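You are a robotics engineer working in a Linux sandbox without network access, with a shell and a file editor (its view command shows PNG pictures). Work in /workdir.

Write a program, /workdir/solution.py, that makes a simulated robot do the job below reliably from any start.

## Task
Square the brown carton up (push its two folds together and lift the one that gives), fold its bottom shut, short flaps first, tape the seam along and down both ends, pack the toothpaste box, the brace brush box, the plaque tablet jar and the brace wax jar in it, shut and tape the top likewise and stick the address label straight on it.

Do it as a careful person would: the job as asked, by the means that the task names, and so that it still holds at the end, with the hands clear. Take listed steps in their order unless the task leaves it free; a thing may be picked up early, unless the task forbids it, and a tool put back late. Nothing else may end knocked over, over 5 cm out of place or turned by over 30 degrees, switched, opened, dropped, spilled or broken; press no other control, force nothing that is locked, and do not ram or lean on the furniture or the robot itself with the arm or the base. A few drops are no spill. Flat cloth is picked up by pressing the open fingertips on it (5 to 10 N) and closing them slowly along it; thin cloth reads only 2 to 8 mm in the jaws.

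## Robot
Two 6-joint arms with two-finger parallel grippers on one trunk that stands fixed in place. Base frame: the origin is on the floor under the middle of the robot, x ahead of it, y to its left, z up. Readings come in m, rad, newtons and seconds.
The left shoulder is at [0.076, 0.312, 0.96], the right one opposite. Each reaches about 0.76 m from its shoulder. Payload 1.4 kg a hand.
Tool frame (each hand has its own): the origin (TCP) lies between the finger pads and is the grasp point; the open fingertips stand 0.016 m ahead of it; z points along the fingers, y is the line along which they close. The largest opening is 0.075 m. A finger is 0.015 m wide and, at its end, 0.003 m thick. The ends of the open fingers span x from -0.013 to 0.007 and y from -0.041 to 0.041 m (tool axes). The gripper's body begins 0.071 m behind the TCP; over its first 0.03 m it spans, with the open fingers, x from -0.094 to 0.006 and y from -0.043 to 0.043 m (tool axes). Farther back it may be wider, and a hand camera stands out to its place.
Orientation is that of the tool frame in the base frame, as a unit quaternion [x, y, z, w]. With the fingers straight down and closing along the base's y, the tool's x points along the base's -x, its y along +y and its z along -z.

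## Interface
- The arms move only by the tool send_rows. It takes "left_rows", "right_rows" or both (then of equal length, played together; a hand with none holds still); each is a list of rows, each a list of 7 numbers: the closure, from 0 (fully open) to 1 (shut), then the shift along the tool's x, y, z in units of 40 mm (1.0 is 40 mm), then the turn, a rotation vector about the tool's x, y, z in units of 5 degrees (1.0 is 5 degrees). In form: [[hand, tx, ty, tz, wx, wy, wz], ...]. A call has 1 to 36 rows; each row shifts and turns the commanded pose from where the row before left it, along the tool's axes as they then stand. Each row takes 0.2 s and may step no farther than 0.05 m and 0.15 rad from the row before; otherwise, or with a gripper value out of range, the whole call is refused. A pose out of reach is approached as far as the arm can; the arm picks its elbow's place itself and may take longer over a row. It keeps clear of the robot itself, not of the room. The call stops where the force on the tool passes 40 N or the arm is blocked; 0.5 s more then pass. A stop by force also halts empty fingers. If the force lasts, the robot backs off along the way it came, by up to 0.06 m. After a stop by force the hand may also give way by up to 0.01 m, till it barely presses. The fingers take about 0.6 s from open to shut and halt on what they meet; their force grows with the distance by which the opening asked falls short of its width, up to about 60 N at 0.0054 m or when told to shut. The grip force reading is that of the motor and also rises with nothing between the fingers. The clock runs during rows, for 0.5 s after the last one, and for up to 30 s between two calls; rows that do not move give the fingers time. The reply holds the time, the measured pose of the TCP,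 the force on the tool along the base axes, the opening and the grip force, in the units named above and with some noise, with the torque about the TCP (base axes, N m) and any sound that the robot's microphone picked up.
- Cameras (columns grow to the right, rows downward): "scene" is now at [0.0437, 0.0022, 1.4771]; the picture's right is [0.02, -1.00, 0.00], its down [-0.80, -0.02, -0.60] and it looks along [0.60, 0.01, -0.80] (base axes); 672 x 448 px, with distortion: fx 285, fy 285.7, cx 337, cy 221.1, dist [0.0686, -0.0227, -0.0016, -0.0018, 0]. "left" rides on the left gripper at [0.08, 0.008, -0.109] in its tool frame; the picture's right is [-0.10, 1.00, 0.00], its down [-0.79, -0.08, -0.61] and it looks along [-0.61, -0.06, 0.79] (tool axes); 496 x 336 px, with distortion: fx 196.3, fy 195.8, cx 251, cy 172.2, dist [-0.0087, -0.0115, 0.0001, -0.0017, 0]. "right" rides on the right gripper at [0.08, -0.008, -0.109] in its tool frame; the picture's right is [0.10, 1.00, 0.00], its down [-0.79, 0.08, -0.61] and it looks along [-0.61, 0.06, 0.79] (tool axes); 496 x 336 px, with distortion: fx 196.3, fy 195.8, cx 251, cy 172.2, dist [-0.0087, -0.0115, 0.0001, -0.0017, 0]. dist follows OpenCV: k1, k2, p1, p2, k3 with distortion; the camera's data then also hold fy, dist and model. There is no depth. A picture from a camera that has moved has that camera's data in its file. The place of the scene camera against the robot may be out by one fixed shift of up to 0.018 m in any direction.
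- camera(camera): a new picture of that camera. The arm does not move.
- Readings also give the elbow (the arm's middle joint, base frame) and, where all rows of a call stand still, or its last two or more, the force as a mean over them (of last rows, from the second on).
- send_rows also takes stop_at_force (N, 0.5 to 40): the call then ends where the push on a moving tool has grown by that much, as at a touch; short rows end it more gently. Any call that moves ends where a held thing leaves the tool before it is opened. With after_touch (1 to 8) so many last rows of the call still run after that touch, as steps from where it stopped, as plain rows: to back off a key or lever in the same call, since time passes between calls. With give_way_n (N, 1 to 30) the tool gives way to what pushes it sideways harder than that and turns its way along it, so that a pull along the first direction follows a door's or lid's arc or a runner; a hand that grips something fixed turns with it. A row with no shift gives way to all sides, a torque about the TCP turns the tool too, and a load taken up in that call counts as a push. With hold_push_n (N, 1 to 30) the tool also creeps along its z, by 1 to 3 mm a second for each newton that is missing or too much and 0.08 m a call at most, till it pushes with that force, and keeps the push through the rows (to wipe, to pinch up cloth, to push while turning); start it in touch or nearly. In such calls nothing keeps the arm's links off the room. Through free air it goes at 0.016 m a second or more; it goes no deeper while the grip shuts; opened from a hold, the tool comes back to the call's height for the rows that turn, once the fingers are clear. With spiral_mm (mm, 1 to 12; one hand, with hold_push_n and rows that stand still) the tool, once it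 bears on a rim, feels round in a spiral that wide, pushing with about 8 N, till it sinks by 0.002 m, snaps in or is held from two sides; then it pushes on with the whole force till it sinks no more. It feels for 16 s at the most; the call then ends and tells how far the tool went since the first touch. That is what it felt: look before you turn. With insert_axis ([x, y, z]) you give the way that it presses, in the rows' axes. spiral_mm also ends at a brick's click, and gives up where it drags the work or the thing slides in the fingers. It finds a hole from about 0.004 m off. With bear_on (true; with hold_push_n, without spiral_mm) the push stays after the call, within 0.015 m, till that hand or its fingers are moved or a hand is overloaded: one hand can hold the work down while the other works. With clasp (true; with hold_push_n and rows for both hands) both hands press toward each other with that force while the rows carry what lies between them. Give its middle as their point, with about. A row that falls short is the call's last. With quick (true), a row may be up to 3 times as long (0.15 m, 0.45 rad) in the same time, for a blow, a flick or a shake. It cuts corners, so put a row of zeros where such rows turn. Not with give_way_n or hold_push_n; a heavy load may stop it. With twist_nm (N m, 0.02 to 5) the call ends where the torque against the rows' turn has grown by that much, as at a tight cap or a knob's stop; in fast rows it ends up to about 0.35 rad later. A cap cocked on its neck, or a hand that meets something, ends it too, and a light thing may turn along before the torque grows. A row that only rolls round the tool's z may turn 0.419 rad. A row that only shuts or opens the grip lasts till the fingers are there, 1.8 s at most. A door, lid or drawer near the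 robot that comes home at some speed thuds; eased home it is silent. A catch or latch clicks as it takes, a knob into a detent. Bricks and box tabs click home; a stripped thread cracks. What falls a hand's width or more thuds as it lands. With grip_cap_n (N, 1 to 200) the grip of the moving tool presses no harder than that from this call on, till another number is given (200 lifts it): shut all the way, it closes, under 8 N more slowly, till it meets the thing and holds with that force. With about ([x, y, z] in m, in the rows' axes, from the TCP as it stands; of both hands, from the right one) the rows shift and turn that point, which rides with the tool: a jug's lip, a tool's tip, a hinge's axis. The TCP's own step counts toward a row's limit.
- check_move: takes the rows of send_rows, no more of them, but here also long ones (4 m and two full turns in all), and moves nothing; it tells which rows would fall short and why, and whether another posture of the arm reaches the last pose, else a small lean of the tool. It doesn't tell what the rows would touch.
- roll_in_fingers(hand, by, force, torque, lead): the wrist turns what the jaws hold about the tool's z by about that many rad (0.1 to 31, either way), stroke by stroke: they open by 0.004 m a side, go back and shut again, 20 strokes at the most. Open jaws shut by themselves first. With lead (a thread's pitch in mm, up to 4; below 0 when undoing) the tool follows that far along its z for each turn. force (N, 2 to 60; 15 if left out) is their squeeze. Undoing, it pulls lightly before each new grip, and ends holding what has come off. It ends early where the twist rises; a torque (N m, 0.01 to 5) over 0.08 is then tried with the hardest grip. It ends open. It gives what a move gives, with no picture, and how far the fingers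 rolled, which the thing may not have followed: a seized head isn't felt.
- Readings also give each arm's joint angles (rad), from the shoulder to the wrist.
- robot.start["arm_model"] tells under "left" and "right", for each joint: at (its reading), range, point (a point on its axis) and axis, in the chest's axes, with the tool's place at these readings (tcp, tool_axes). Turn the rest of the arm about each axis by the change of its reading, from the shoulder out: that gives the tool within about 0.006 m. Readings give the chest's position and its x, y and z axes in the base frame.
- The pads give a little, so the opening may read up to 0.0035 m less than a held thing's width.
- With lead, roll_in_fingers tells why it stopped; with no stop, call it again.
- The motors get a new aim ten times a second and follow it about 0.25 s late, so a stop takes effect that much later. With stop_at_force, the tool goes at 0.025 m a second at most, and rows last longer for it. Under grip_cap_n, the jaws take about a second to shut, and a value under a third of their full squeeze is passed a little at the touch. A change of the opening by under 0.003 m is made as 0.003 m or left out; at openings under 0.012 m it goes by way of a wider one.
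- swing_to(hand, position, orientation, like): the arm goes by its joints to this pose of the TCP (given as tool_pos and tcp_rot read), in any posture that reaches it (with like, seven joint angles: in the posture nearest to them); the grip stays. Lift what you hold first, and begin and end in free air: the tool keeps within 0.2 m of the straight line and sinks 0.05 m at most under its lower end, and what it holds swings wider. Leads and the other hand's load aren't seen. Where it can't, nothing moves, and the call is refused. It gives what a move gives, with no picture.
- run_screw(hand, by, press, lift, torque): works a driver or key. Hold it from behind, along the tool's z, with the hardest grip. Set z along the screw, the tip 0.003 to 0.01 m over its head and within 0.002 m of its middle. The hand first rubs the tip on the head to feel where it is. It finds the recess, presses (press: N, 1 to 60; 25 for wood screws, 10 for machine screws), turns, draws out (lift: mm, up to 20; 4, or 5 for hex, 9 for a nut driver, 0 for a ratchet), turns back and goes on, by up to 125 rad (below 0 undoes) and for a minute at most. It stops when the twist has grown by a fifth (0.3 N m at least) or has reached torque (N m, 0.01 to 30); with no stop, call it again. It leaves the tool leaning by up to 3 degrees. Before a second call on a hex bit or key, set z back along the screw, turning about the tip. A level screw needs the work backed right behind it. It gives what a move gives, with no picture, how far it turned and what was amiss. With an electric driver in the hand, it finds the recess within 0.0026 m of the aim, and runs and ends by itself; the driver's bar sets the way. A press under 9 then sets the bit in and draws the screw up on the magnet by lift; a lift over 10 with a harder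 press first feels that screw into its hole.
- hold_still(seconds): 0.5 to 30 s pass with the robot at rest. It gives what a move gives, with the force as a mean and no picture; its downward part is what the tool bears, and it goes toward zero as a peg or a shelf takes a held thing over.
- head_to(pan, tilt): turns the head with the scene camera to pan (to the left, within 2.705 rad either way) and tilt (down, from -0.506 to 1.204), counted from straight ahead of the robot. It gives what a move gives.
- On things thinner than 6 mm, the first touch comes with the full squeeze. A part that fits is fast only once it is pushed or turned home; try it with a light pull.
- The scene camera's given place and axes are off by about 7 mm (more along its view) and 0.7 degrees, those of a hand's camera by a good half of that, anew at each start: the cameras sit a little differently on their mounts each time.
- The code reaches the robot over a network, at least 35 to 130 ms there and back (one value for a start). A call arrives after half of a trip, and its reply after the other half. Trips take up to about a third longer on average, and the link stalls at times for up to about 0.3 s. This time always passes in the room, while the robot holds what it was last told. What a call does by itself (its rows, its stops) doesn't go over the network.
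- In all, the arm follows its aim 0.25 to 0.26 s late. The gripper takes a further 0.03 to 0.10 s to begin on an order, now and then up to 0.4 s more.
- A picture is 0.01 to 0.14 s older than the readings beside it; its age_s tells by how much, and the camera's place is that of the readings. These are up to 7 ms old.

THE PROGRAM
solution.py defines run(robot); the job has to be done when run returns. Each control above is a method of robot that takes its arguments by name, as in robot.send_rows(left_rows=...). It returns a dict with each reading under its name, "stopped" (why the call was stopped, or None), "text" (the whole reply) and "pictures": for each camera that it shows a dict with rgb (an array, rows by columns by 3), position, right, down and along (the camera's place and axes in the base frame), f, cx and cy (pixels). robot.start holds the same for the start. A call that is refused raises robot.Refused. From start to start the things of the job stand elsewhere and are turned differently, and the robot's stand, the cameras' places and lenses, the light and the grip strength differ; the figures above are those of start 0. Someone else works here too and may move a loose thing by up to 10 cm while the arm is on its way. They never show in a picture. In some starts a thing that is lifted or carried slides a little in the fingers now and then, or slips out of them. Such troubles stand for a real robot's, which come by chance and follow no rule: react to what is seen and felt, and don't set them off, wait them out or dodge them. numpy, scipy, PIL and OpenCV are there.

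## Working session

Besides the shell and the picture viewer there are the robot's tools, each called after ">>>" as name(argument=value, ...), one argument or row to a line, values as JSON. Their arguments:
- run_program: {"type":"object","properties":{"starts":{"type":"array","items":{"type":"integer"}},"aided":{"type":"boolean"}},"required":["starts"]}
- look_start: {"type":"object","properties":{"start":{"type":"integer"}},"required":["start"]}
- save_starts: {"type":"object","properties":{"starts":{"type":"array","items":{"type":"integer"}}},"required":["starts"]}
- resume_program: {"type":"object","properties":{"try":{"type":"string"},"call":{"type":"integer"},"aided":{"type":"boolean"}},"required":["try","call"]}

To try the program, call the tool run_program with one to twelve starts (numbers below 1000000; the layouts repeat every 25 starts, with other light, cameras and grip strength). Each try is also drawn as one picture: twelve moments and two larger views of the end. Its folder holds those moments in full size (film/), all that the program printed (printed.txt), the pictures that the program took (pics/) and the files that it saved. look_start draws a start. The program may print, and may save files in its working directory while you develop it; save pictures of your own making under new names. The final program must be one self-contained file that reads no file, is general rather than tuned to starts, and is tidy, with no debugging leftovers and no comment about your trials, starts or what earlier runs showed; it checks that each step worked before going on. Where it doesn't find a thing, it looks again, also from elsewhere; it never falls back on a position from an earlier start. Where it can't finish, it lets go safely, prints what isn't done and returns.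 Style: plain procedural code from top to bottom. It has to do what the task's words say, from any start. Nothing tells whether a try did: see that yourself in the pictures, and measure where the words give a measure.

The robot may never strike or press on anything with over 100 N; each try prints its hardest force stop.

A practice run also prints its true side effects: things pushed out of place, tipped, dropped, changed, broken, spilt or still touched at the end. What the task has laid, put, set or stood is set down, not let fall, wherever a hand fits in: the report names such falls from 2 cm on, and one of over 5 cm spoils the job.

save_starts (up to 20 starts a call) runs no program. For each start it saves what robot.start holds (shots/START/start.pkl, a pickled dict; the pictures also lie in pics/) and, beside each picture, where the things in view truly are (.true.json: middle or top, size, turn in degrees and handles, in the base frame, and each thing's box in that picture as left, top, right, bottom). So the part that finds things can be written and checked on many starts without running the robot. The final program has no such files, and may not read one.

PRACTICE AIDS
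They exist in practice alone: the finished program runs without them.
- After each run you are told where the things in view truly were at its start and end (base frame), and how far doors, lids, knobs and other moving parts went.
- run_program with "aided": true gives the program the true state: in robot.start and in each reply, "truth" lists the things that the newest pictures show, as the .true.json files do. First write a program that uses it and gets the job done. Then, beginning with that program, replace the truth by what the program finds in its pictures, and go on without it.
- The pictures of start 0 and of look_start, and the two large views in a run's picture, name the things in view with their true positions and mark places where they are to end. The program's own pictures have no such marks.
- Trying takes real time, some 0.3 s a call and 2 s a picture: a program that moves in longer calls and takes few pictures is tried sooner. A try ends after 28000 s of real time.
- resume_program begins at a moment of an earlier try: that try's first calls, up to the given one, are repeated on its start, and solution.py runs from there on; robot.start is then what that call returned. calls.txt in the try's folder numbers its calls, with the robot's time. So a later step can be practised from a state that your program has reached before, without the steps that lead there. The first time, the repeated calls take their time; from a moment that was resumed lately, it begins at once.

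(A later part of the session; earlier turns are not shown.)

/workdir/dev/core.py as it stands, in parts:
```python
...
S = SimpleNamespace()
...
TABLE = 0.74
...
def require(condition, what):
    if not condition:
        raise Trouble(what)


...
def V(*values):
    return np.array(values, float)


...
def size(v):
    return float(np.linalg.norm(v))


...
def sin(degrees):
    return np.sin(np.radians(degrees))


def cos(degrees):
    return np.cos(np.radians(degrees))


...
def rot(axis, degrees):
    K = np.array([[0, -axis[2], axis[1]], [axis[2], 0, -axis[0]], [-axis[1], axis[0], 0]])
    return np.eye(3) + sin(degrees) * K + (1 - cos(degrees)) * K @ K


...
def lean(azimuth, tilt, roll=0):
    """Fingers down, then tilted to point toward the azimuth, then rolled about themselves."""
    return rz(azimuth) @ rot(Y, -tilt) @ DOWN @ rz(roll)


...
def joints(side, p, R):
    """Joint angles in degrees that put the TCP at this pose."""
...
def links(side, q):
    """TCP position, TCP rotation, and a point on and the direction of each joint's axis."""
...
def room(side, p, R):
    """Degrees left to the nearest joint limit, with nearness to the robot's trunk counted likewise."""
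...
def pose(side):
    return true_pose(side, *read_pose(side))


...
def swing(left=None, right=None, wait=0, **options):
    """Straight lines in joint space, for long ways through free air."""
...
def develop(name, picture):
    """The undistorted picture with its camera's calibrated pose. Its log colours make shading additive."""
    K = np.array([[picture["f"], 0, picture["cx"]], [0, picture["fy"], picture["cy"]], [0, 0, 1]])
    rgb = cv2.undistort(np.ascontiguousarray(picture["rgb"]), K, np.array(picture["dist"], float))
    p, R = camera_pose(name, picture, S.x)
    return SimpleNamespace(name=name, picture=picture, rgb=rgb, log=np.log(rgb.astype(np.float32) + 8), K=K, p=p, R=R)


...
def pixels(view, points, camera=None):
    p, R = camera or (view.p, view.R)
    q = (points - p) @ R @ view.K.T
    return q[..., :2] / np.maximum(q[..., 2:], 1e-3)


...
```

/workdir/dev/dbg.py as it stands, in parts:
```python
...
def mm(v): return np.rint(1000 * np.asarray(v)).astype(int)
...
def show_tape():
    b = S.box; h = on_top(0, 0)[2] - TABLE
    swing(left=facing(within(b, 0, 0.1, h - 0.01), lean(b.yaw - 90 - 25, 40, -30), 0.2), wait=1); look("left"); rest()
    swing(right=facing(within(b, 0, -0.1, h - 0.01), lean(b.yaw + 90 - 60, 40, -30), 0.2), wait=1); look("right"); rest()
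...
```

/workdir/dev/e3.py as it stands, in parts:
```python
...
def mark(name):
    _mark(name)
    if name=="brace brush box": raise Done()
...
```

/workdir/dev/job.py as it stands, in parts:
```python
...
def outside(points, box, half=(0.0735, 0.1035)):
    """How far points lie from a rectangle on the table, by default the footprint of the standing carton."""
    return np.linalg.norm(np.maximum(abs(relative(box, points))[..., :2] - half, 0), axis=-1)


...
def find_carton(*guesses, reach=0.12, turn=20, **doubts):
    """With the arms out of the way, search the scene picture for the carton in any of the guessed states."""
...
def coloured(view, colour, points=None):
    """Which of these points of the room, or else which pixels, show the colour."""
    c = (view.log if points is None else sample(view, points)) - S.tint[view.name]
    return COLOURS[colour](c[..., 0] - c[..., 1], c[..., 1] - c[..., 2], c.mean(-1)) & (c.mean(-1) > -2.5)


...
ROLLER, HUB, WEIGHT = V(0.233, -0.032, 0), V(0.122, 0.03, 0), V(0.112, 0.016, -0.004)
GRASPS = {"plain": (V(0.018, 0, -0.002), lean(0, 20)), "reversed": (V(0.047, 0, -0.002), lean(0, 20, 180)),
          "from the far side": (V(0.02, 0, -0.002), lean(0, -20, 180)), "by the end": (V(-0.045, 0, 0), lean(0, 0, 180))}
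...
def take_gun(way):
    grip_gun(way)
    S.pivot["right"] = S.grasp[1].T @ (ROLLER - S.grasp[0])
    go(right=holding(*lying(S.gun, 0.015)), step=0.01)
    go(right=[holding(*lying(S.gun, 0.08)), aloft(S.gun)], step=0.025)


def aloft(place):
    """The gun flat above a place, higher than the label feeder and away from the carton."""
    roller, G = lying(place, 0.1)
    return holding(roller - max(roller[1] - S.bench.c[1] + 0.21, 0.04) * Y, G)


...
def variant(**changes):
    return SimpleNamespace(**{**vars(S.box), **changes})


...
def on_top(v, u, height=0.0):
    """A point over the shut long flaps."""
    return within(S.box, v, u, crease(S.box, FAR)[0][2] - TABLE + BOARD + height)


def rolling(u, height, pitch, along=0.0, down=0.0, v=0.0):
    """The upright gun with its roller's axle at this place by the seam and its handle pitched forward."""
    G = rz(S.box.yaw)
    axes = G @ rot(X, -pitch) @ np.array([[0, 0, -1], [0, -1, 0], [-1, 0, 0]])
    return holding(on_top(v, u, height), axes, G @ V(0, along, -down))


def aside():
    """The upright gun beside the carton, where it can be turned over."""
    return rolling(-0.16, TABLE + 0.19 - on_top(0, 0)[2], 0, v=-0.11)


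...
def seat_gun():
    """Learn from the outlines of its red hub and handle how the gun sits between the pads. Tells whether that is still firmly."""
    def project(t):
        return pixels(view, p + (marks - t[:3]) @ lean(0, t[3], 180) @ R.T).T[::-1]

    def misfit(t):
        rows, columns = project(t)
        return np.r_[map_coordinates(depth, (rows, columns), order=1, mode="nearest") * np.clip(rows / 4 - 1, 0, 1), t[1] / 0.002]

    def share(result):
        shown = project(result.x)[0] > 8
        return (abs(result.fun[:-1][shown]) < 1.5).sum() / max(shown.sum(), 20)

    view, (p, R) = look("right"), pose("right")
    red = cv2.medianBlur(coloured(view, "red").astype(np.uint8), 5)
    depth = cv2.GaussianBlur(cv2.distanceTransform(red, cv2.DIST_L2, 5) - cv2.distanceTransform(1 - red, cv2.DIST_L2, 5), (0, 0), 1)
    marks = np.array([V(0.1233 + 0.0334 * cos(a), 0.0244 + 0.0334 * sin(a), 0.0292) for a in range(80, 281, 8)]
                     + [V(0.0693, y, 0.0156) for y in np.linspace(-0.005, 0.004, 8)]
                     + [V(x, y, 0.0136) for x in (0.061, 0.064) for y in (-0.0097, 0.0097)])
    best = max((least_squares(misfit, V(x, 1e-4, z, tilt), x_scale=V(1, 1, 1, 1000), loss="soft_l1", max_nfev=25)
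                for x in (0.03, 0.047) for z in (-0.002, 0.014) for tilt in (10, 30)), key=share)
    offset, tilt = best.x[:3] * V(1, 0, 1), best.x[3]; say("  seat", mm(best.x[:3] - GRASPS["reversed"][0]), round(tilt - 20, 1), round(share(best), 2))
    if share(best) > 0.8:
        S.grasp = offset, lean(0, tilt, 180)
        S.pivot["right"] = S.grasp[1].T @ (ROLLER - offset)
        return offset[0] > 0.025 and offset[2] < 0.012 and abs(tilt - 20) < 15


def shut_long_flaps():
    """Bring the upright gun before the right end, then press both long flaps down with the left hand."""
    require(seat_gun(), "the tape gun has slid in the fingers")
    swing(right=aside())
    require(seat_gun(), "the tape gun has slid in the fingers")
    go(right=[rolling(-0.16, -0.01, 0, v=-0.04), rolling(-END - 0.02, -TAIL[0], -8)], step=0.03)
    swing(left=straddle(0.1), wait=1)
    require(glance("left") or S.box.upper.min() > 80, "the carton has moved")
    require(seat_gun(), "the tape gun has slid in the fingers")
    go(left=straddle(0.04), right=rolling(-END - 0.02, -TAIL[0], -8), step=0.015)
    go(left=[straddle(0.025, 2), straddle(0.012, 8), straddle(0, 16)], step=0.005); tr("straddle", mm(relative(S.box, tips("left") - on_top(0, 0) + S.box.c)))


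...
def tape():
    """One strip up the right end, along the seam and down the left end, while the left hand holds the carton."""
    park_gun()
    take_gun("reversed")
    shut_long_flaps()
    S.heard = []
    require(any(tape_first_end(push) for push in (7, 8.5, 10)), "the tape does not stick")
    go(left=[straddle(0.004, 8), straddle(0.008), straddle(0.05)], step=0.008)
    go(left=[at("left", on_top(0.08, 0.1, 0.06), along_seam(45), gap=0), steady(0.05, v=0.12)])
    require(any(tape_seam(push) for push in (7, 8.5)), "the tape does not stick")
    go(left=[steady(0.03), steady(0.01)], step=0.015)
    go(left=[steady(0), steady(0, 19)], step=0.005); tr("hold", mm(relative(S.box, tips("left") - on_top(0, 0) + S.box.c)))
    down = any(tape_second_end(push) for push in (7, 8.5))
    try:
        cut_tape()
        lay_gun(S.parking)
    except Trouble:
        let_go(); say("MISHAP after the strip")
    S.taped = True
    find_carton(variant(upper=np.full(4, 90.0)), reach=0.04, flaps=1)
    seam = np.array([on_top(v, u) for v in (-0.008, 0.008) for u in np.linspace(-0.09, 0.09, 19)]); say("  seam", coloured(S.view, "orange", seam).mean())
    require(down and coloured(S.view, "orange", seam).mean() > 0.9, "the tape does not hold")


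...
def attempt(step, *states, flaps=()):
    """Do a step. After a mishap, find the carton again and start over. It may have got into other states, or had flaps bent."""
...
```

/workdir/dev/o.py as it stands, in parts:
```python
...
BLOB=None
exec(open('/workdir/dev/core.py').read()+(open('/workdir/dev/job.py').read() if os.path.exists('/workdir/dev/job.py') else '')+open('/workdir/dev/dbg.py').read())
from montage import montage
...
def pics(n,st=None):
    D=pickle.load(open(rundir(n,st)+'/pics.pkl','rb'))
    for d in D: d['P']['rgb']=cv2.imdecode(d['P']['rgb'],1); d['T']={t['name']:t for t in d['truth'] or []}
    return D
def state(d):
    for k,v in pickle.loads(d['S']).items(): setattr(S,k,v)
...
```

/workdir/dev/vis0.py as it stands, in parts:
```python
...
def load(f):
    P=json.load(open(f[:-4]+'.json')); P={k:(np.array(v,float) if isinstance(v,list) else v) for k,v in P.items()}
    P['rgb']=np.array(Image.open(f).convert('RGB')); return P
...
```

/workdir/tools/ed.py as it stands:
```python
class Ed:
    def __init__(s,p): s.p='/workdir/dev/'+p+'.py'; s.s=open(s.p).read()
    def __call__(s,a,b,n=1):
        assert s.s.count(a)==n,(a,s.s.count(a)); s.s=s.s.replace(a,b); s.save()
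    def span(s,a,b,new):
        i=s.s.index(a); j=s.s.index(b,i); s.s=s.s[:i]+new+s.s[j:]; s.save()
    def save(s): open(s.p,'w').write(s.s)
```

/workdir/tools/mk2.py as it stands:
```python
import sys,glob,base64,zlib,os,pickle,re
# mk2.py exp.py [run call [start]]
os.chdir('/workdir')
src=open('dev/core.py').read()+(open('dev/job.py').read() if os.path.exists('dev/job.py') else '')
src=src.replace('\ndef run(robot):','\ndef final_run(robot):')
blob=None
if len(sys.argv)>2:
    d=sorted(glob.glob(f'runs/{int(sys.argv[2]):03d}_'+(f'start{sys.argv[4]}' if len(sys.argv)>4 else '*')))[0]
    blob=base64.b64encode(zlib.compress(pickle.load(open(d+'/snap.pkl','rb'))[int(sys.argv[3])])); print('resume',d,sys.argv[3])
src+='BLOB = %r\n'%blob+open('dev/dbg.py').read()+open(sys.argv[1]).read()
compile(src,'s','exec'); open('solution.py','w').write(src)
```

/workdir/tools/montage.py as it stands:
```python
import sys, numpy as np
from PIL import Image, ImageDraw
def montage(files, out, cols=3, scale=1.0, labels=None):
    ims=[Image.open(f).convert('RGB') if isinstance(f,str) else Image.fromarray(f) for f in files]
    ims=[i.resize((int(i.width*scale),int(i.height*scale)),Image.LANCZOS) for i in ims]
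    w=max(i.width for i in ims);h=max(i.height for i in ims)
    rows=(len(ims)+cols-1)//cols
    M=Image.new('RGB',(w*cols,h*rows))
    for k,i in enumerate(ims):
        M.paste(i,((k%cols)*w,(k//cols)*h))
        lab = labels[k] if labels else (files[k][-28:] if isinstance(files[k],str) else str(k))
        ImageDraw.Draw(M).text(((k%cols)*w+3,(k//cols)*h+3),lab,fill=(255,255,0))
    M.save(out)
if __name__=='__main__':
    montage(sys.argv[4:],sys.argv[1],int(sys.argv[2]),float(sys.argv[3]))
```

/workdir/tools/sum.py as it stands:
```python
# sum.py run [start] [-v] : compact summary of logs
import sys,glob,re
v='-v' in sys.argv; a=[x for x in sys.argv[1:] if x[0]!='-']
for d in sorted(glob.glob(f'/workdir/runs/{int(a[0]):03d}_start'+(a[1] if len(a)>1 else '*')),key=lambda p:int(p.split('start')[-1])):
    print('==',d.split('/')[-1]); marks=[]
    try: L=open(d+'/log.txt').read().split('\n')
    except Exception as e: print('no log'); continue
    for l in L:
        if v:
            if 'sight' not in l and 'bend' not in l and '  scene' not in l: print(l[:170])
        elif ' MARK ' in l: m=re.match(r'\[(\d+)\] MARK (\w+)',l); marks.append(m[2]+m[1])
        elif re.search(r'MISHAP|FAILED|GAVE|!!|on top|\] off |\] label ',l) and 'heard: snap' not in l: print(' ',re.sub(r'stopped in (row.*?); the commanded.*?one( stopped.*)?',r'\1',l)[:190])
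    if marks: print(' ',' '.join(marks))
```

```bash
cd /workdir && python3 tools/sum.py 114 -v | cut -c1-120; cat > tmp/last.py <<'E'
exec(open('/workdir/dev/o.py').read())
D=pics(sys.argv[1]); n=int(sys.argv[2]) if len(sys.argv)>2 else 2
montage([d['P']['rgb'] for d in D[-n:]],'/workdir/tmp/m.png',min(n,3),1.0,[str(d['n']) for d in D[-n:]])
E
python3 tmp/last.py 114
```

```text
== 114_start21
[205]   gun scene [ 332 -414] 48 1 2.25
[205]   ways True ['plain', 'reversed', 'from the far side']
[213]   seat [-12   0  19] 5.1 1.0
[215]   seat [-11   0  18] 6.0 1.0
[219]   seat [-12   1  18] 5.8 1.0
[222] straddle [-2 69 -4] [ 0  0 15] [ 1  0 -4] BBF=89 FBF=90 LBF=91 LW=87 RBF=91 |[429 -59 861] -34 90
[223]   seat [-12   1  18] 5.4 1.0
[226] press [  -2 -110  -44] r [-3  3 15] [ 6 -4 -3] BBF=90 FBF=90 LBF=91 LW=87 RBF=91 |[429 -59 861] -34 90
[228] up [  -4 -110  -16] rrr [-3  3 15] [ 2 -5 -6] BBF=90 FBF=90 LBF=91 LW=87 RBF=91 |[429 -59 861] -34 90
[230]   seat [-12  -1  20] 2.6 0.91
[232] land [ -3 -88  10] rrrr [ 0 -1 15] [1 0 5] BBF=90 FBF=90 LBF=91 LW=87 RBF=91 |[429 -59 861] -34 90
[234] mid [  1 -19  11] rrrr [ 1  0 15] [2 0 4] BBF=90 FBF=90 LBF=91 LW=87 RBF=91 |[429 -59 861] -34 90
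[236]   seat [-12  -1  19] 4.6 0.97
[239] press [  -2 -106  -43] rrrrsrr [-6  3 16] [ 4 -4 -5] BBF=90 FBF=90 LBF=91 LW=87 RBF=91 |[429 -59 861] -34 90
[241] up [  -6 -106  -16] rrrrsrrrr [-5  2 16] [ 3 -4 -6] BBF=90 FBF=90 LBF=91 LW=87 RBF=91 |[429 -59 861] -34 90
[244]   seat [-13  -1  19] 4.2 0.91
[246] land [ -2 -89   9] rrrrsrrrrr [ 0  0 14] [0 0 5] BBF=90 FBF=90 LBF=91 LW=87 RBF=91 |[429 -58 861] -34 90
[248] mid [  2 -25  10] rrrrsrrrrrrr [ 0  0 15] [ 2 -1  5] BBF=90 FBF=90 LBF=91 LW=87 RBF=91 |[429 -58 861] -34 90
[251]   seat [-12   0  20] 3.6 1.0
[254] late [-4 75 12] rrrrsrrrrrrrrrrrrr [ 0  0 -1] [0 0 4] BBF=90 FBF=90 LBF=91 LW=87 RBF=91 |[429 -59 861] -34 90
[257] hold [54 23 -6] [ 0 -1 19] [0 0 3] BBF=90 FBF=90 LBF=91 LW=87 RBF=91 |[429 -58 861] -34 90
[258]   seat [-12  -1  19] 3.9 1.0
[260] end [-5 94 12] rrrrsrrrrrrrrrrrrrr [ 0  1 18] [ 1 -2  2] BBF=90 FBF=90 LBF=91 LW=87 RBF=91 |[429 -58 861] -34 90
[262] edge [  0 123  -7] rrrrsrrrrrrrrrrrrrr [-1  0 19] [ 0  0 -4] BBF=90 FBF=90 LBF=91 LW=87 RBF=91 |[429 -58 861] -34 
[263]   seat [-12  -1  19] 3.5 1.0
[265] down [ -6 108 -43] rrrrsrrrrrrrrrrrrrrrrr [ 0  0 18] [-5  4 -3] BBF=90 FBF=90 LBF=91 LW=87 RBF=91 |[429 -59 861] -
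[267] cut 42 [ -3 110 -46] rrrrsrrrrrrrrrrrrrrrrrs [ 0  0 18] [-2  2 -5] BBF=90 FBF=90 LBF=91 LW=87 RBF=91 |[429 -59 861
[269] off [ -1 140 -47] rrrrsrrrrrrrrrrrrrrrrrs [ 0  0 19] [-1 -1 -5] BBF=90 FBF=90 LBF=91 LW=87 RBF=91 |[429 -59 861] -
[273]   seat [-12   1  19] 5.1 1.0
[280]   seam 1.0
[280] MARK tape [461  -1] yaw 55.6 skew 93.0 [90 90 90 90] err [-11   0   0] LW=87 |[429 -59 861] -34 90
```

View /workdir/tmp/m.png

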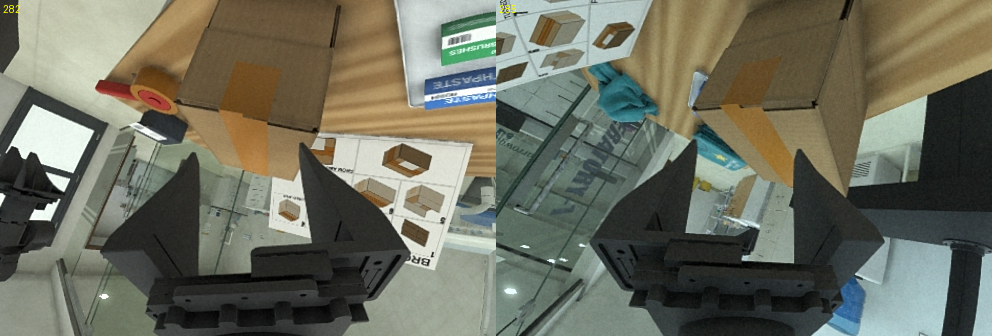

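```bash
cd /workdir && cat > tmp/seat.py <<'E'
exec(open('/workdir/dev/o.py').read())
D=[d for d in pics(sys.argv[1],sys.argv[2]) if d['name']=='right']
ims=[];L=[]
for d in D:
    state(d)
    if S.held['right']=='gun' and (len(sys.argv)<4 or str(d['n']) in sys.argv[3:]):
        v=develop('right',d['P']); look=lambda n: v; r=seat_gun(); p,R=pose('right')
        marks = np.array([V(0.1233 + 0.0334 * cos(a), 0.0244 + 0.0334 * sin(a), 0.0292) for a in range(80, 281, 8)]+ [V(0.0693, y, 0.0156) for y in np.linspace(-0.005, 0.004, 8)]+ [V(x, y, 0.0136) for x in (0.061, 0.064) for y in (-0.0097, 0.0097)])
        uv=pixels(v,p+(marks-S.grasp[0])@S.grasp[1]@R.T)
        im=cv2.resize(v.rgb,None,fx=2,fy=2,interpolation=cv2.INTER_CUBIC); m=cv2.resize(coloured(v,'red').astype(np.uint8)*255,None,fx=2,fy=2); m=np.repeat(m[...,None],3,2)
        for u in uv: cv2.circle(m,tuple(np.rint(((u+0.5)*2-0.5)*16).astype(int)),20,(255,0,0),-1,cv2.LINE_AA,4)
        ims+=[im[:330,280:620],m[:330,280:620]]; L+=[str(d['n'])]*2
montage(ims,'/workdir/tmp/m.png',4,1,L)
E
python3 tmp/seat.py 114 21 213 219 230 244 251 263
```

```text
[212]   seat [-12   0  19] 5.1 1.0
[218]   seat [-12   1  18] 5.8 1.0
[229]   seat [-12  -1  20] 2.6 0.91
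[243]   seat [-13  -1  19] 4.2 0.91
[250]   seat [-12   0  20] 3.6 1.0
[262]   seat [-12  -1  19] 3.5 1.0
```

View /workdir/tmp/m.png

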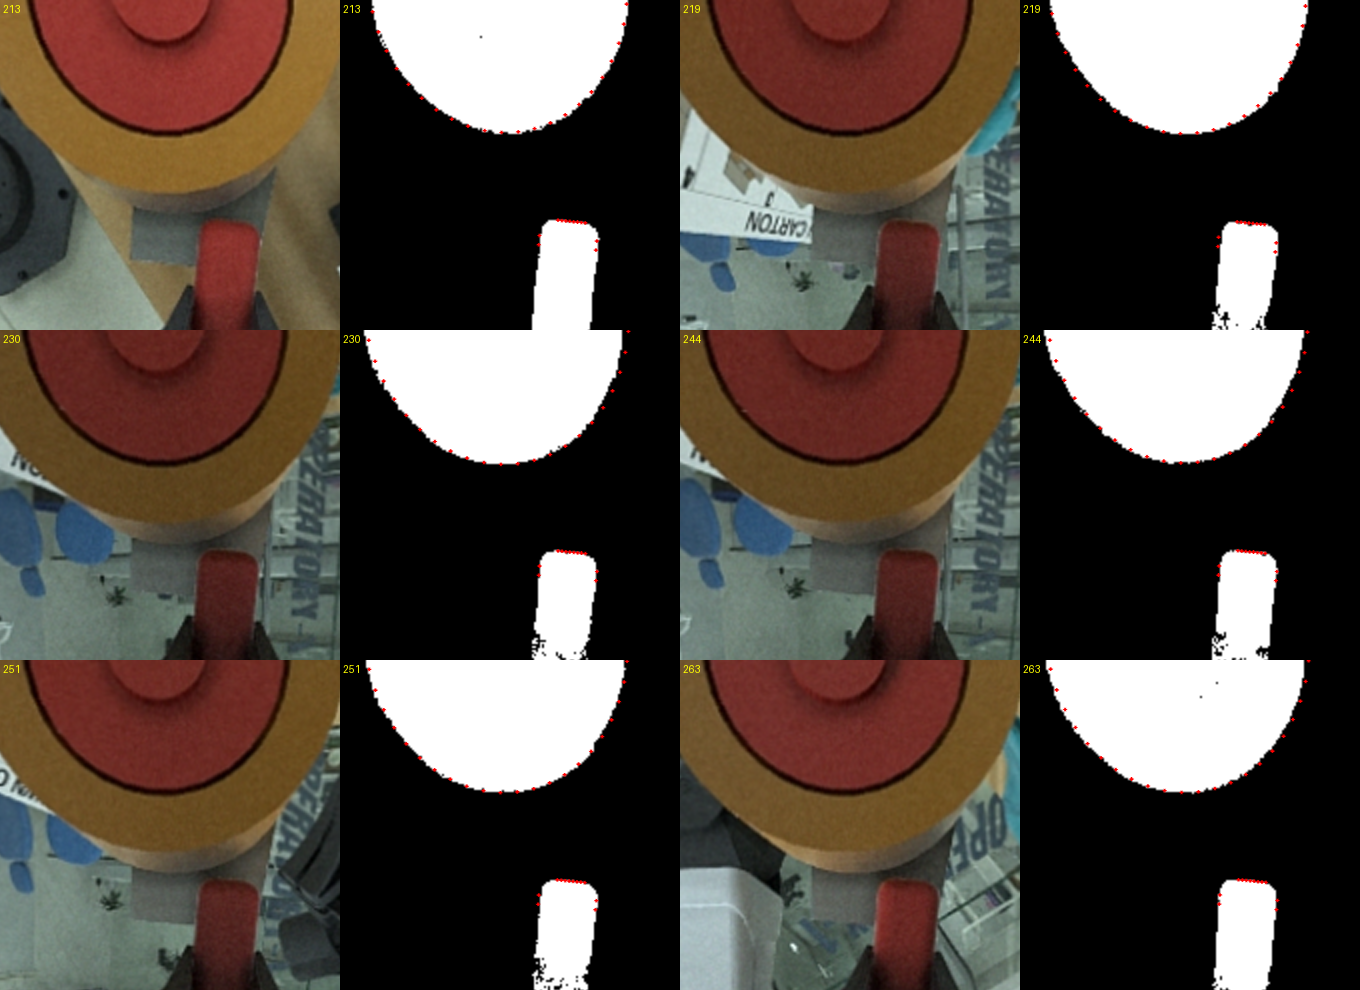

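```bash
cd /workdir && python3 - <<'E'
import sys; sys.path.insert(0,'tools')
from ed import Ed
e=Ed('job')
e("p + (marks - t[:3]) @ lean(0, t[3], 180) @ R.T","p + (marks - t[:3]) @ lean(t[4], t[3], 180) @ R.T")
e(", t[1] / 0.002]",", t[1] / 0.002, t[4] / 2]")
e("result.fun[:-1][shown]","result.fun[:-2][shown]")
e("V(x, 1e-4, z, tilt), x_scale=V(1, 1, 1, 1000), loss=\"soft_l1\", max_nfev=25)","V(x, 0, z, tilt, 0), x_scale=V(1, 1, 1, 1000, 1000), loss=\"soft_l1\")")
e("key=share)","key=lambda result: share(result) - result.cost / 100)")
e("round(tilt - 20, 1), round(share(best), 2))","round(tilt - 20, 1), round(best.x[4], 1), round(share(best), 2), round(best.cost, 1), mm((ROLLER - offset) @ rot(Y, 20 - tilt) - ROLLER + GRASPS['reversed'][0]))")
E
python3 tmp/seat.py 114 21; python3 tmp/seat.py 113 21
```

```text
[212]   seat [-12   0  18] 5.5 -0.0 1.0 3.6 [ 10   0 -37]
[214]   seat [-12   0  18] 5.9 0.1 1.0 3.3 [  9   0 -38]
[218]   seat [-12   1  17] 6.2 -0.0 1.0 4.6 [  9   0 -39]
[222]   seat [-12   1  18] 5.6 -0.0 1.0 4.3 [  9   0 -37]
[229]   seat [-12   0  19] 4.6 -0.8 1.0 5.2 [ 10   0 -35]
[235]   seat [-12   0  18] 6.2 -0.7 1.0 4.4 [  9   0 -39]
[243]   seat [-13   1  18] 5.7 -0.9 1.0 5.1 [ 10   0 -37]
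[250]   seat [-12   1  19] 5.3 -0.8 1.0 4.7 [ 10   0 -37]
[257]   seat [-12   0  18] 4.7 -0.3 1.0 2.8 [ 10   0 -34]
[262]   seat [-12   0  19] 4.2 -0.4 1.0 1.8 [ 10   0 -33]
[272]   seat [-12   1  18] 5.8 -0.3 1.0 3.9 [  9   0 -38]
[209]   seat [0 0 1] -0.1 -0.1 1.0 2.0 [ 0  0 -1]
[212]   seat [0 1 0] -0.2 -0.2 1.0 2.8 [0 0 0]
[214]   seat [0 1 0] 0.2 -0.2 1.0 6.1 [ 0  0 -1]
[216]   seat [ 1  0 -1] 1.1 -0.1 0.97 7.0 [-1  0 -2]
[228]   seat [ 5  0 -1] 0.3 -0.0 0.97 4.5 [-5  0  0]
[231]   seat [5 0 0] -0.2 0.1 0.97 5.1 [-5  0  1]
[242]   seat [-13   1   1] 0.1 -0.2 1.0 1.9 [13  0 -2]
[245]   seat [-13   0   1] 0.2 -0.4 1.0 2.2 [13  0 -1]
[256]   seat [0 0 8] -0.1 -0.2 1.0 3.8 [ 0  0 -8]
[259]   seat [0 1 9] -0.3 -0.2 1.0 3.2 [ 0  0 -9]
[270]   seat [ 0  0 15] -0.3 -0.4 1.0 3.5 [  0   0 -15]
[273]   seat [ 0  0 16] -0.6 -0.2 1.0 3.4 [  0   0 -14]
[284]   seat [1 0 2] 7.5 0.3 1.0 4.2 [ -3   0 -26]
[287]   seat [1 0 3] 6.8 0.4 1.0 3.6 [ -2   0 -25]
[298]   seat [-2  0  0] -8.2 -0.0 1.0 2.8 [ 0  0 27]
[301]   seat [-2  0  0] -8.5 0.1 1.0 5.1 [ 0  0 28]
```

```bash
cd /workdir && python3 - <<'E'
import sys; sys.path.insert(0,'tools')
from ed import Ed
e=Ed('job')
e("""how the gun sits between the pads. Tells whether that is still firmly.""","""how the gun sits between the pads. Tells whether they were seen.""")
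e('''        return offset[0] > 0.025 and offset[2] < 0.012 and abs(tilt - 20) < 15
''','''        return True
''')
e('''    require(seat_gun(), "the tape gun has slid in the fingers")
    swing(right=aside())
    require(seat_gun(), "the tape gun has slid in the fingers")
''','''    swing(right=aside())
    require(seat_gun(), "the tape gun has slid in the fingers")
''')
e('''    take_gun("reversed")
    shut_long_flaps()
''','''    take_gun("reversed")
    roller = S.pivot["right"]
    require(seat_gun() and size(S.pivot["right"] - roller) < 0.012, "the tape gun has slid in the fingers")
    shut_long_flaps()
''')
E
cat > dev/eg.py <<'E'
def main():
    global tape_second_end
    S.reply = S.robot.start; S.parking.side = 1
    real, count = tape_second_end, [0]
    def tape_second_end(push):
        count[0] += 1
        require(count[0] > 1, "test")
        return real(push)
    attempt(tape, {"upper": V(50, 90, 50, 90)}, {"upper": V(90, 90, 90, 90)}); mark("tape"); show_tape()
E
python3 tools/mk2.py dev/eg.py 110 204 21
```

```text
resume runs/110_start21 204
```

>>> resume_program(
  try="110_start21",
  call=204,
  aided=false,
)

```text
start 21: the program ran to its end; ended at 682 s after 107 calls; force stops 0; side effects: none; picture: runs/115_start21/film.png
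truly, at the start (base frame, m): brown carton middle [0.479, -0.009, 0.742], turned -76.0 degrees; toothpaste box middle [0.607, 0.251, 0.759], turned -89.0 degrees; brown carton inside top [0.436, -0.02, 0.813], turned -76.0 degrees; brace brush box middle [0.524, 0.25, 0.755], turned -89.0 degrees; plaque tablet jar middle [0.428, 0.288, 0.764], turned -89.0 degrees; brace wax jar middle [0.43, 0.21, 0.76], turned -89.0 degrees; address label middle [0.476, -0.485, 0.815], turned -92.0 degrees; folded teal t-shirt middle [0.494, 0.482, 0.792], turned -90.0 degrees; folded teal t-shirt middle [0.495, 0.483, 0.771], turned -89.0 degrees; brown carton back bottom flap middle [0.43, -0.166, 0.751], turned to 0.0 degrees (shut 90.0, open 0.0); folded teal t-shirt middle [0.499, 0.476, 0.75], turned -91.0 degrees; brown carton front bottom flap middle [0.395, -0.031, 0.742], turned to 0.0 degrees (shut 90.0, open 0.0); brown carton left bottom flap middle [0.392, -0.001, 0.748], turned to 0.0 degrees (shut 90.0, open 0.0); brown carton back wall middle [0.513, -0.145, 0.751], turned to 178.0 degrees (shut 90.0, open 0.0); brown carton left wall middle [0.471, 0.02, 0.748], turned to 2.0 degrees (shut 90.0, open 0.0); brown carton back top flap middle [0.597, -0.124, 0.751], turned to 0.0 degrees (shut 90.0, open 0.0)
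truly, at the end (base frame, m): brown carton middle [0.429, -0.059, 0.861], turned -34.0 degrees; toothpaste box middle [0.607, 0.251, 0.759], turned -89.0 degrees; brown carton inside top [0.47, 0.0, 0.906], turned -34.0 degrees; brace brush box middle [0.524, 0.25, 0.755], turned -89.0 degrees; plaque tablet jar middle [0.428, 0.288, 0.764], turned -89.0 degrees; brace wax jar middle [0.43, 0.21, 0.76], turned -89.0 degrees; address label middle [0.476, -0.485, 0.815], turned -92.0 degrees; red tape gun middle [0.387, -0.332, 0.769], turned 53.0 degrees; folded teal t-shirt middle [0.494, 0.482, 0.792], turned -90.0 degrees; folded teal t-shirt middle [0.495, 0.483, 0.771], turned -89.0 degrees; label feeder middle [0.507, -0.486, 0.777], turned -92.0 degrees; folded teal t-shirt middle [0.499, 0.476, 0.75], turned -91.0 degrees; white goods tray middle [0.509, 0.249, 0.745], turned -89.0 degrees; brown carton left wall middle [0.389, 0.056, 0.861], turned to 87.2 degrees (shut 90.0, open 0.0)
truly, parts that move: brown carton back bottom flap turns from 90 (shut) to 0 (open) degrees: 0 at the start, 0 to 90.4 on the way, 90.4 at the end; brown carton front bottom flap turns from 90 (shut) to 0 (open) degrees: 0 at the start, 0 to 90.4 on the way, 90.3 at the end; brown carton left bottom flap turns from 90 (shut) to 0 (open) degrees: 0 at the start, 0 to 91.3 on the way, 91.3 at the end; brown carton back wall turns from 90 (shut) to 0 (open) degrees: 178 at the start, 92.8 to 178 on the way, 92.8 at the end; brown carton left wall turns from 90 (shut) to 0 (open) degrees: 2 at the start, 2 to 87.3 on the way, 87.2 at the end; brown carton back top flap turns from 90 (shut) to 0 (open) degrees: 0 at the start, 0 to 1.2 on the way, 0.7 at the end; brown carton front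 top flap turns from 90 (shut) to 0 (open) degrees: -1 at the start, -1 to 0.5 on the way, 0.3 at the end; brown carton right wall turns from 90 (shut) to 0 (open) degrees: 87.2 at the start, 87.2 to 87.2 on the way, 87.2 at the end
```

```bash
cd /workdir && python3 tools/sum.py 115 -v | cut -c1-110; python3 tmp/last.py 115 3
```

```text
== 115_start21
[205]   gun scene [ 332 -414] 48 1 2.25
[205]   ways True ['plain', 'reversed', 'from the far side']
[213]   seat [-1  0  0] -0.1 -0.2 1.0 2.4 [1 0 0]
[215]   seat [0 0 0] 0.0 -0.2 1.0 4.9 [0 0 0]
[219]   seat [ 1  0 -1] 1.5 -0.2 1.0 6.8 [-1  0 -4]
[221] straddle [-2 69 -4]
[222]   seat [0 0 0] 0.5 0.0 1.0 6.6 [ 0  0 -2]
[224] press [  -2 -111  -44] r
[225] up [  -3 -111  -16] rrr
[227]   seat [0 0 0] 1.2 -0.8 0.97 4.3 [ 0  0 -4]
[228] land [ -2 -88  10] rrrr
[229] mid [  2 -20  11] rrrrrr
[232]   seat [0 0 0] 0.5 -0.6 1.0 6.1 [ 0  0 -2]
[234] late [-3 80 11] rrrrrrrrrrrr
[236] hold [51 23 -6]
[236] MISHAP test tape:1490 <genexpr>:1490 tape_second_end:1976
[236] then
[254] MARK again [463   0] yaw 55.5 skew 92.1 [63 85 65 90] err  
[255]   gun scene [ 331 -416] 48 1 2.25
[255]   ways True ['plain', 'reversed', 'from the far side']
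[263]   seat [-1  0  0] 0.0 -0.1 1.0 3.1 [1 0 0]
[265]   seat [0 1 0] 1.1 -0.1 1.0 5.6 [ 0  0 -4]
[269]   seat [ 0  0 -1] 0.7 -0.1 1.0 4.9 [ 0  0 -1]
[271] straddle [ 0 84 -4]
[272]   seat [ 0  0 -2] 1.0 -0.0 1.0 5.6 [ 0  0 -1]
[274] press [  -2 -112  -43] rr
[275] up [  -3 -112  -16] rrrr
[277]   seat [ 0  0 -1] 0.4 -0.7 1.0 6.5 [ 0  0 -1]
[278] land [  0 -89  10] rrrrr
[279] mid [  1 -18  10] rrrrrrr
[282]   seat [ 0  0 -1] 0.3 -0.5 1.0 5.0 [0 0 0]
[284] late [-2 79 11] rrrrrrrrrrrrr
[286] hold [54 23 -7]
[287]   seat [ 0  0 -2] 1.0 -0.9 0.97 3.5 [ 0  0 -2]
[288] end [-1 98 10] rrrrrrrrrrrrrr
[289] edge [  2 123  -8] rrrrrrrrrrrrrr
[290]   seat [ 0  0 -1] 0.4 -0.6 0.97 3.2 [0 0 0]
[291] down [ -6 108 -44] rrrrrrrrrrrrrrrrr
[292] cut 42 [ -5 109 -47] rrrrrrrrrrrrrrrrr
[293] cut 32 [ -4 112 -46] rrrrrrrrrrrrrrrrrs
[294] off [ -4 143 -47] rrrrrrrrrrrrrrrrrs
[298]   seat [ 0  0 -1] 0.4 -0.0 1.0 5.1 [0 0 0]
[305]   seam 1.0
[305] MARK tape [462  -1] yaw 55.4 skew 93.1 [90 90 90 90] err  
```

View /workdir/tmp/m.png

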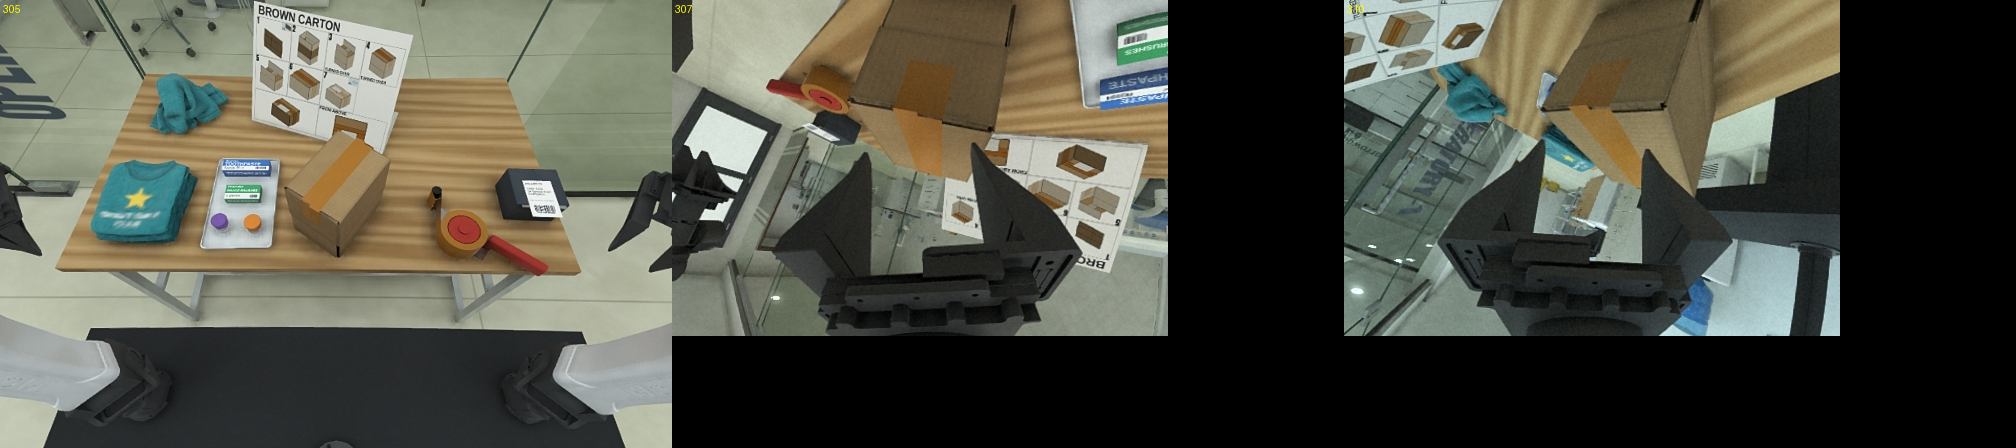

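```bash
cd /workdir && python3 - <<'E'
import sys; sys.path.insert(0,'tools')
from ed import Ed
e=Ed('job')
s=open('dev/job.py').read()
a=s.index('    if share(best) > 0.8:'); b=s.index('def shut_long_flaps():')
e(s[a:b],'''    roller = lean(0, tilt, 180).T @ (ROLLER - offset)
    if share(best) > 0.8 and size(roller - S.pivot["right"]) > 0.005:
        S.grasp, S.pivot["right"] = (offset, lean(0, tilt, 180)), roller
    return share(best) > 0.8


''')
e('''    S.heard = []
''','''    S.heard, S.taped = [], True
''')
e('''    S.taped = True
    find_carton(variant(upper=np.full''','''    find_carton(variant(upper=np.full''')
E
cat > tmp/a.py <<'E'
exec(open('/workdir/dev/o.py').read())
D=pics(115,21); d=[d for d in D if d['n']==213][0]; state(d)
print('park',mm(S.parking.c),S.parking.yaw,'bench',mm(S.bench.c),'feeder',mm(S.feeder.c),'front',S.front,'tray',mm(S.tray.c))
a=aloft(S.parking); b=aside(); q,r=joints('right',*a[:2]),joints('right',*b[:2]); print(np.rint(q),np.rint(r))
for f in np.linspace(0,1,9):
    p,R=links('right',q+f*(r-q))[:2]; off,turn=S.grasp; G=R@turn.T
    P=lambda x: mm(p+G@(x-off)-TABLE*Z)
    print(round(f,2),'tail',P(V(-.066,0,0)),'com',P(WEIGHT),'roller',P(ROLLER),'z',np.round(G[:,2],2))
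E
python3 tmp/a.py; python3 - <<'E'
import json,glob
for f in sorted(glob.glob('/workdir/shots/21/pics/*scene.true.json')):
    T=json.load(open(f)); T=T if isinstance(T,list) else T.get('things',T)
    for t in T:
        if 'carton' not in t['name'] or 'card' in t['name']: print({k:v for k,v in t.items() if k in('name','centre','size','yaw')})
E
```

```text
park [ 340 -415  740] 53.67134362198087 bench [465   1 740] feeder [ 506 -494  740] front 0.2984551829118911 tray [498 251 740]
[-38.  17. 116.  47.  66.  88.] [ -2.  19.  72.  28.  36. -28.]
0.0 tail [ 308 -503  135] com [ 401 -350  142] roller [ 511 -282  154] z [-0.05 -0.04  1.  ]
0.12 tail [ 376 -503  161] com [ 416 -329  166] roller [ 495 -229  191] z [-0.27  0.01  0.96]
0.25 tail [ 442 -489  198] com [ 427 -312  185] roller [ 465 -190  211] z [-0.49  0.    0.87]
0.38 tail [ 500 -461  246] com [ 440 -298  201] roller [ 435 -169  213] z [-0.67 -0.07  0.74]
0.5 tail [ 545 -418  300] com [ 459 -287  215] roller [ 416 -164  204] z [-0.8  -0.19  0.57]
0.62 tail [ 573 -367  358] com [ 485 -275  233] roller [ 418 -171  190] z [-0.86 -0.35  0.38]
0.75 tail [ 583 -309  416] com [ 517 -259  258] roller [ 445 -182  181] z [-0.83 -0.53  0.2 ]
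0.88 tail [ 574 -251  471] com [ 553 -235  294] roller [ 494 -187  188] z [-0.72 -0.7   0.05]
1.0 tail [ 550 -197  518] com [ 585 -201  343] roller [ 556 -177  218] z [-0.55 -0.84 -0.07]
```

```bash
cd /workdir && cat dev/dry.py | head -70; cat > tmp/a.py <<'E'
exec(open('/workdir/dev/o.py').read())
D=pics(115,21); d=[d for d in D if d['n']==213][0]; state(d)
for h,u,v in ((0.19,-.16,-.11),(0.1,-.16,-.11),(0.06,-.16,-.11),(0.06,-.2,-.11),(0.06,-.2,-.06)):
  a=aloft(S.parking); b=rolling(u, TABLE + h - on_top(0, 0)[2], 0, v=v); q,r=joints('right',*a[:2]),joints('right',*b[:2]); print(h,u,v,np.rint(q),np.rint(r))
  for f in np.linspace(0,1,5)[1:]:
    p,R=links('right',q+f*(r-q))[:2]; off,turn=S.grasp; G=R@turn.T
    P=lambda x: p+G@(x-off)
    print('  ',round(f,2),'tail',mm(P(V(-.066,0,0))-TABLE*Z),'com',mm(P(WEIGHT)-TABLE*Z),'roller',mm(P(ROLLER)-TABLE*Z),'gap',mm(outside(P(ROLLER),S.box)),mm(outside(P(HUB),S.box)),round(room('right',p,R)))
E
python3 tmp/a.py
```

```text
"""dry run: perfect robot, no vision; logs joint room and clearances per function"""
exec(open('/workdir/dev/o.py').read()); exec(open('/workdir/dev/balls.py').read())
import inspect as _i, collections
LOG=[]
def frames():
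    f=sys._getframe(1)
    while f: yield SimpleNamespace(function=f.f_code.co_name); f=f.f_back
say=tr=mark=lambda *a,**k:None
where=lab=lambda:()
def require(c,w): pass
def look(n): return SimpleNamespace(picture=None)
def glance(*a): return True
def find_carton(*g,**k): rest(); S.box=S.guess=g[0]; return S.box
def see_gun(v,near,r): return SimpleNamespace(c=S.gun.c,yaw=S.gun.yaw,side=getattr(S.gun,"side",1))
def align_gun(v): pass
def develop(*a): pass
gn=lambda:()
def see_item(v,item,near,r):
    o={'blue':(0.098,0),'green':(0.015,0),'purple':(-0.08,0.04),'orange':(-0.08,-0.038)}[item.colour]
    return SimpleNamespace(c=S.tray.c+V(*o,0),yaw=270 if item.off_middle else None,sides=item.sides,score=1)
def overhang(*a): return 0
def coloured(*a): return np.ones(9999)
def patch(v,colour,h,sides,near,*a,**k): return SimpleNamespace(c=on_table(near),yaw=k.get('yaw',0))
def seen_from(*a): return None
def read_pose(side): return S.aim[side]
def opening(side): return S.gap[side] or 0.02
def play(paths,**o):
    names=[f.function for f in frames() if f.function not in ('play','travel','go','swing','grip','<module>','whole','both','slide','drag','<dictcomp>','attempt','<lambda>')]
    for k in range(max(map(len,paths.values()))):
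        dev={}
        for side,path in paths.items():
            q,Q,g=path[min(k,len(path)-1)]; p,R=WANT.get(q.tobytes(),(q,Q)); a,A=S.aim[side]; S.aim[side]=(q,Q); S.gap[side]=g; dev[side]=(size(q-p+(Q-R)@S.pivot[side]),size(turn_of(R.T@Q)),size(q-a),size(turn_of(A.T@Q)))
        LOG.append(SimpleNamespace(f='<'.join(names[:2]),moving=list(paths),dev=dev,aim=dict(S.aim),gap=dict(S.gap),box=copy.deepcopy(S.box),gun=S.gun,grasp=getattr(S,'grasp',None),round=S.round,call=S.n))
    S.n+=1
_loaded=loaded; LOADS=[True]
def loaded(side,p,R,*l): return _loaded(side,p,R,*l) if LOADS[0] else (p,R)
def layout(tx,ty,fx=0.02,gyaw=0):
    S.x=np.zeros(N); S.aim={s:REST[s] for s in SIDES}; S.gap={s:JAWS for s in SIDES}; S.pivot={s:TIP*Z for s in SIDES}; S.heard=[]; S.taped=False; S.round=0; S.grasp=None; S.n=0; S.held=dict.fromkeys(SIDES)
    S.tray=SimpleNamespace(c=on_table(V(tx,ty)),yaw=90); S.home=S.gun=SimpleNamespace(c=on_table(V(tx-0.087,ty-0.56)),yaw=gyaw); S.feeder=SimpleNamespace(c=on_table(V(tx+fx,ty-0.72)),yaw=0); S.front=tx-0.2
    S.box=carton(V(tx-0.03,ty-0.25),5,178,lying=True); LOG.clear(); plan()
def limit(side,p,R):
    q=joints(side,p,R); m=np.minimum(q-LIMITS[:,0],LIMITS[:,1]-q); r=room(side,p,R)
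    return r,(f'J{m.argmin()+1}' if r>=m.min()-1e-6 else 'trunk')
def slab(A,c,half,h,yaw=0): return from_box(A,SimpleNamespace(c=on_table(c),yaw=yaw),h,half)
def gun_balls(e):
    if e.grasp is None: return placed(GUNB,*lying(e.gun))
    p,R=e.aim['right']; G=R@e.grasp[1].T; return placed(GUNB,p+G@(ROLLER-e.grasp[0]),G)
def report(tag,rmin=4,cmin=0.004,only=None):
    W=collections.OrderedDict(); t=S.tray.c
    card=np.array([(t[0]+0.20+0.6*z+0.02,y,TABLE+z-0.01,0.02) for z in np.arange(0,0.3,0.03) for y in t[1]-0.25+np.arange(-0.2,0.21,0.03)])
    for e in LOG:
        if only and not any(o in e.f for o in only): continue
        B=LOADS[0] or {s:arm_balls(s,*e.aim[s],e.gap[s]) for s in SIDES}; g=gun_balls(e); w=W.setdefault((e.round,e.f),{})
        def note(k,v,lim,sc=1000):
            if v<lim and v*sc<w.get(k,(1e9,))[0]: w[k]=(v*sc,e.call)
        for s in e.moving:
            r,j=limit(s,*e.aim[s]); d=e.dev[s]; note(f'{s[0]}{j}',r,0,1); note(f'{s[0]}{j}mm',-d[0],-0.002); note(f'{s[0]}{j}lean',-d[1],-2,1); note(f'{s[0]}STEP',-d[2],-0.049); note(f'{s[0]}TURN',-d[3],-8.5,1)
            if LOADS[0]: continue
            A=B[s]
            note(f'{s[0]}-shirts',slab(A,t+V(-0.015,0.23,0),(0.1,0.085),0.063),cmin)
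            if 'label' not in e.f: note(f'{s[0]}-feeder',slab(A,S.feeder.c,(0.06,0.06),0.076),cmin)
            note(f'{s[0]}-card',apart(A,card),cmin)
            if e.round==0 or 'stand' in e.f: note(f'{s[0]}-items',min(slab(A,t+V(*o,0),h,z) for o,h,z in (((0.098,0),(0.018,0.0625),0.034),((0.015,0),(0.0225,0.045),0.026),((-0.08,0.04),(0.018,0.018),0.044),((-0.08,-0.038),(0.019,0.019),0.036))),cmin)
            if not(s=='right' and (e.grasp or 'gun' in e.f)): note(f'{s[0]}-gun',apart(A,g),cmin)
            note(f'{s[0]}-table',(A[12:,2]-A[12:,3]).min()-TABLE,0)
        if LOADS[0]:
            if len(e.moving)==2 or 'tape' in e.f or 'label' in e.f: note('AIMS',apart(*[arm_balls(s,*e.aim[s],e.gap[s]) for s in SIDES]),0.02)
            continue
        note('arms',apart(B['left'],B['right']),cmin)
        if e.grasp:
0.19 -0.16 -0.11 [-38.  17. 116.  47.  66.  88.] [ -2.  19.  72.  28.  36. -28.]
   0.25 tail [ 442 -489  198] com [ 427 -312  185] roller [ 465 -190  211] gap 83 206 48
   0.5 tail [ 545 -418  300] com [ 459 -287  215] roller [ 416 -164  204] gap 89 180 50
   0.75 tail [ 583 -309  416] com [ 517 -259  258] roller [ 445 -182  181] gap 88 150 42
   1.0 tail [ 550 -197  518] com [ 585 -201  343] roller [ 556 -177  218] gap 77 129 35
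0.1 -0.16 -0.11 [-38.  17. 116.  47.  66.  88.] [ -2.  19.  92.   7.  36. -28.]
   0.25 tail [ 434 -485  177] com [ 420 -308  164] roller [ 458 -186  190] gap 83 206 53
   0.5 tail [ 535 -415  256] com [ 449 -283  171] roller [ 406 -160  160] gap 92 180 50
   0.75 tail [ 576 -308  349] com [ 511 -257  191] roller [ 438 -181  114] gap 90 148 42
   1.0 tail [ 554 -197  428] com [ 589 -202  253] roller [ 560 -178  128] gap 79 132 35
0.06 -0.16 -0.11 [-38.  17. 116.  47.  66.  88.] [ -2.  21.  99.  -2.  36. -28.]
   0.25 tail [ 433 -485  168] com [ 418 -307  155] roller [ 456 -185  180] gap 84 206 55
   0.5 tail [ 533 -414  237] com [ 447 -282  152] roller [ 404 -160  140] gap 92 181 50
   0.75 tail [ 576 -308  319] com [ 510 -257  161] roller [ 437 -181   84] gap 91 148 42
   1.0 tail [ 556 -197  388] com [ 591 -202  213] roller [ 562 -178   88] gap 80 133 35
0.06 -0.2 -0.11 [-38.  17. 116.  47.  66.  88.] [ -5.  28.  87.   5.  34. -31.]
   0.25 tail [ 439 -492  169] com [ 424 -314  157] roller [ 462 -192  184] gap 86 210 53
   0.5 tail [ 546 -428  238] com [ 460 -296  155] roller [ 417 -173  145] gap 96 188 49
   0.75 tail [ 598 -327  321] com [ 531 -276  163] roller [ 458 -199   87] gap 94 168 41
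   1.0 tail [ 588 -220  389] com [ 623 -225  213] roller [ 594 -201   89] gap 120 172 33
0.06 -0.2 -0.06 [-38.  17. 116.  47.  66.  88.] [  1.  34.  79.   3.  39. -26.]
   0.25 tail [ 450 -491  170] com [ 435 -313  155] roller [ 474 -191  180] gap 80 204 54
   0.5 tail [ 568 -418  240] com [ 482 -287  154] roller [ 440 -165  141] gap 76 174 51
   0.75 tail [ 625 -303  323] com [ 560 -253  164] roller [ 489 -177   87] gap 61 153 44
   1.0 tail [ 616 -179  392] com [ 652 -183  217] roller [ 624 -158   92] gap 119 170 37
```

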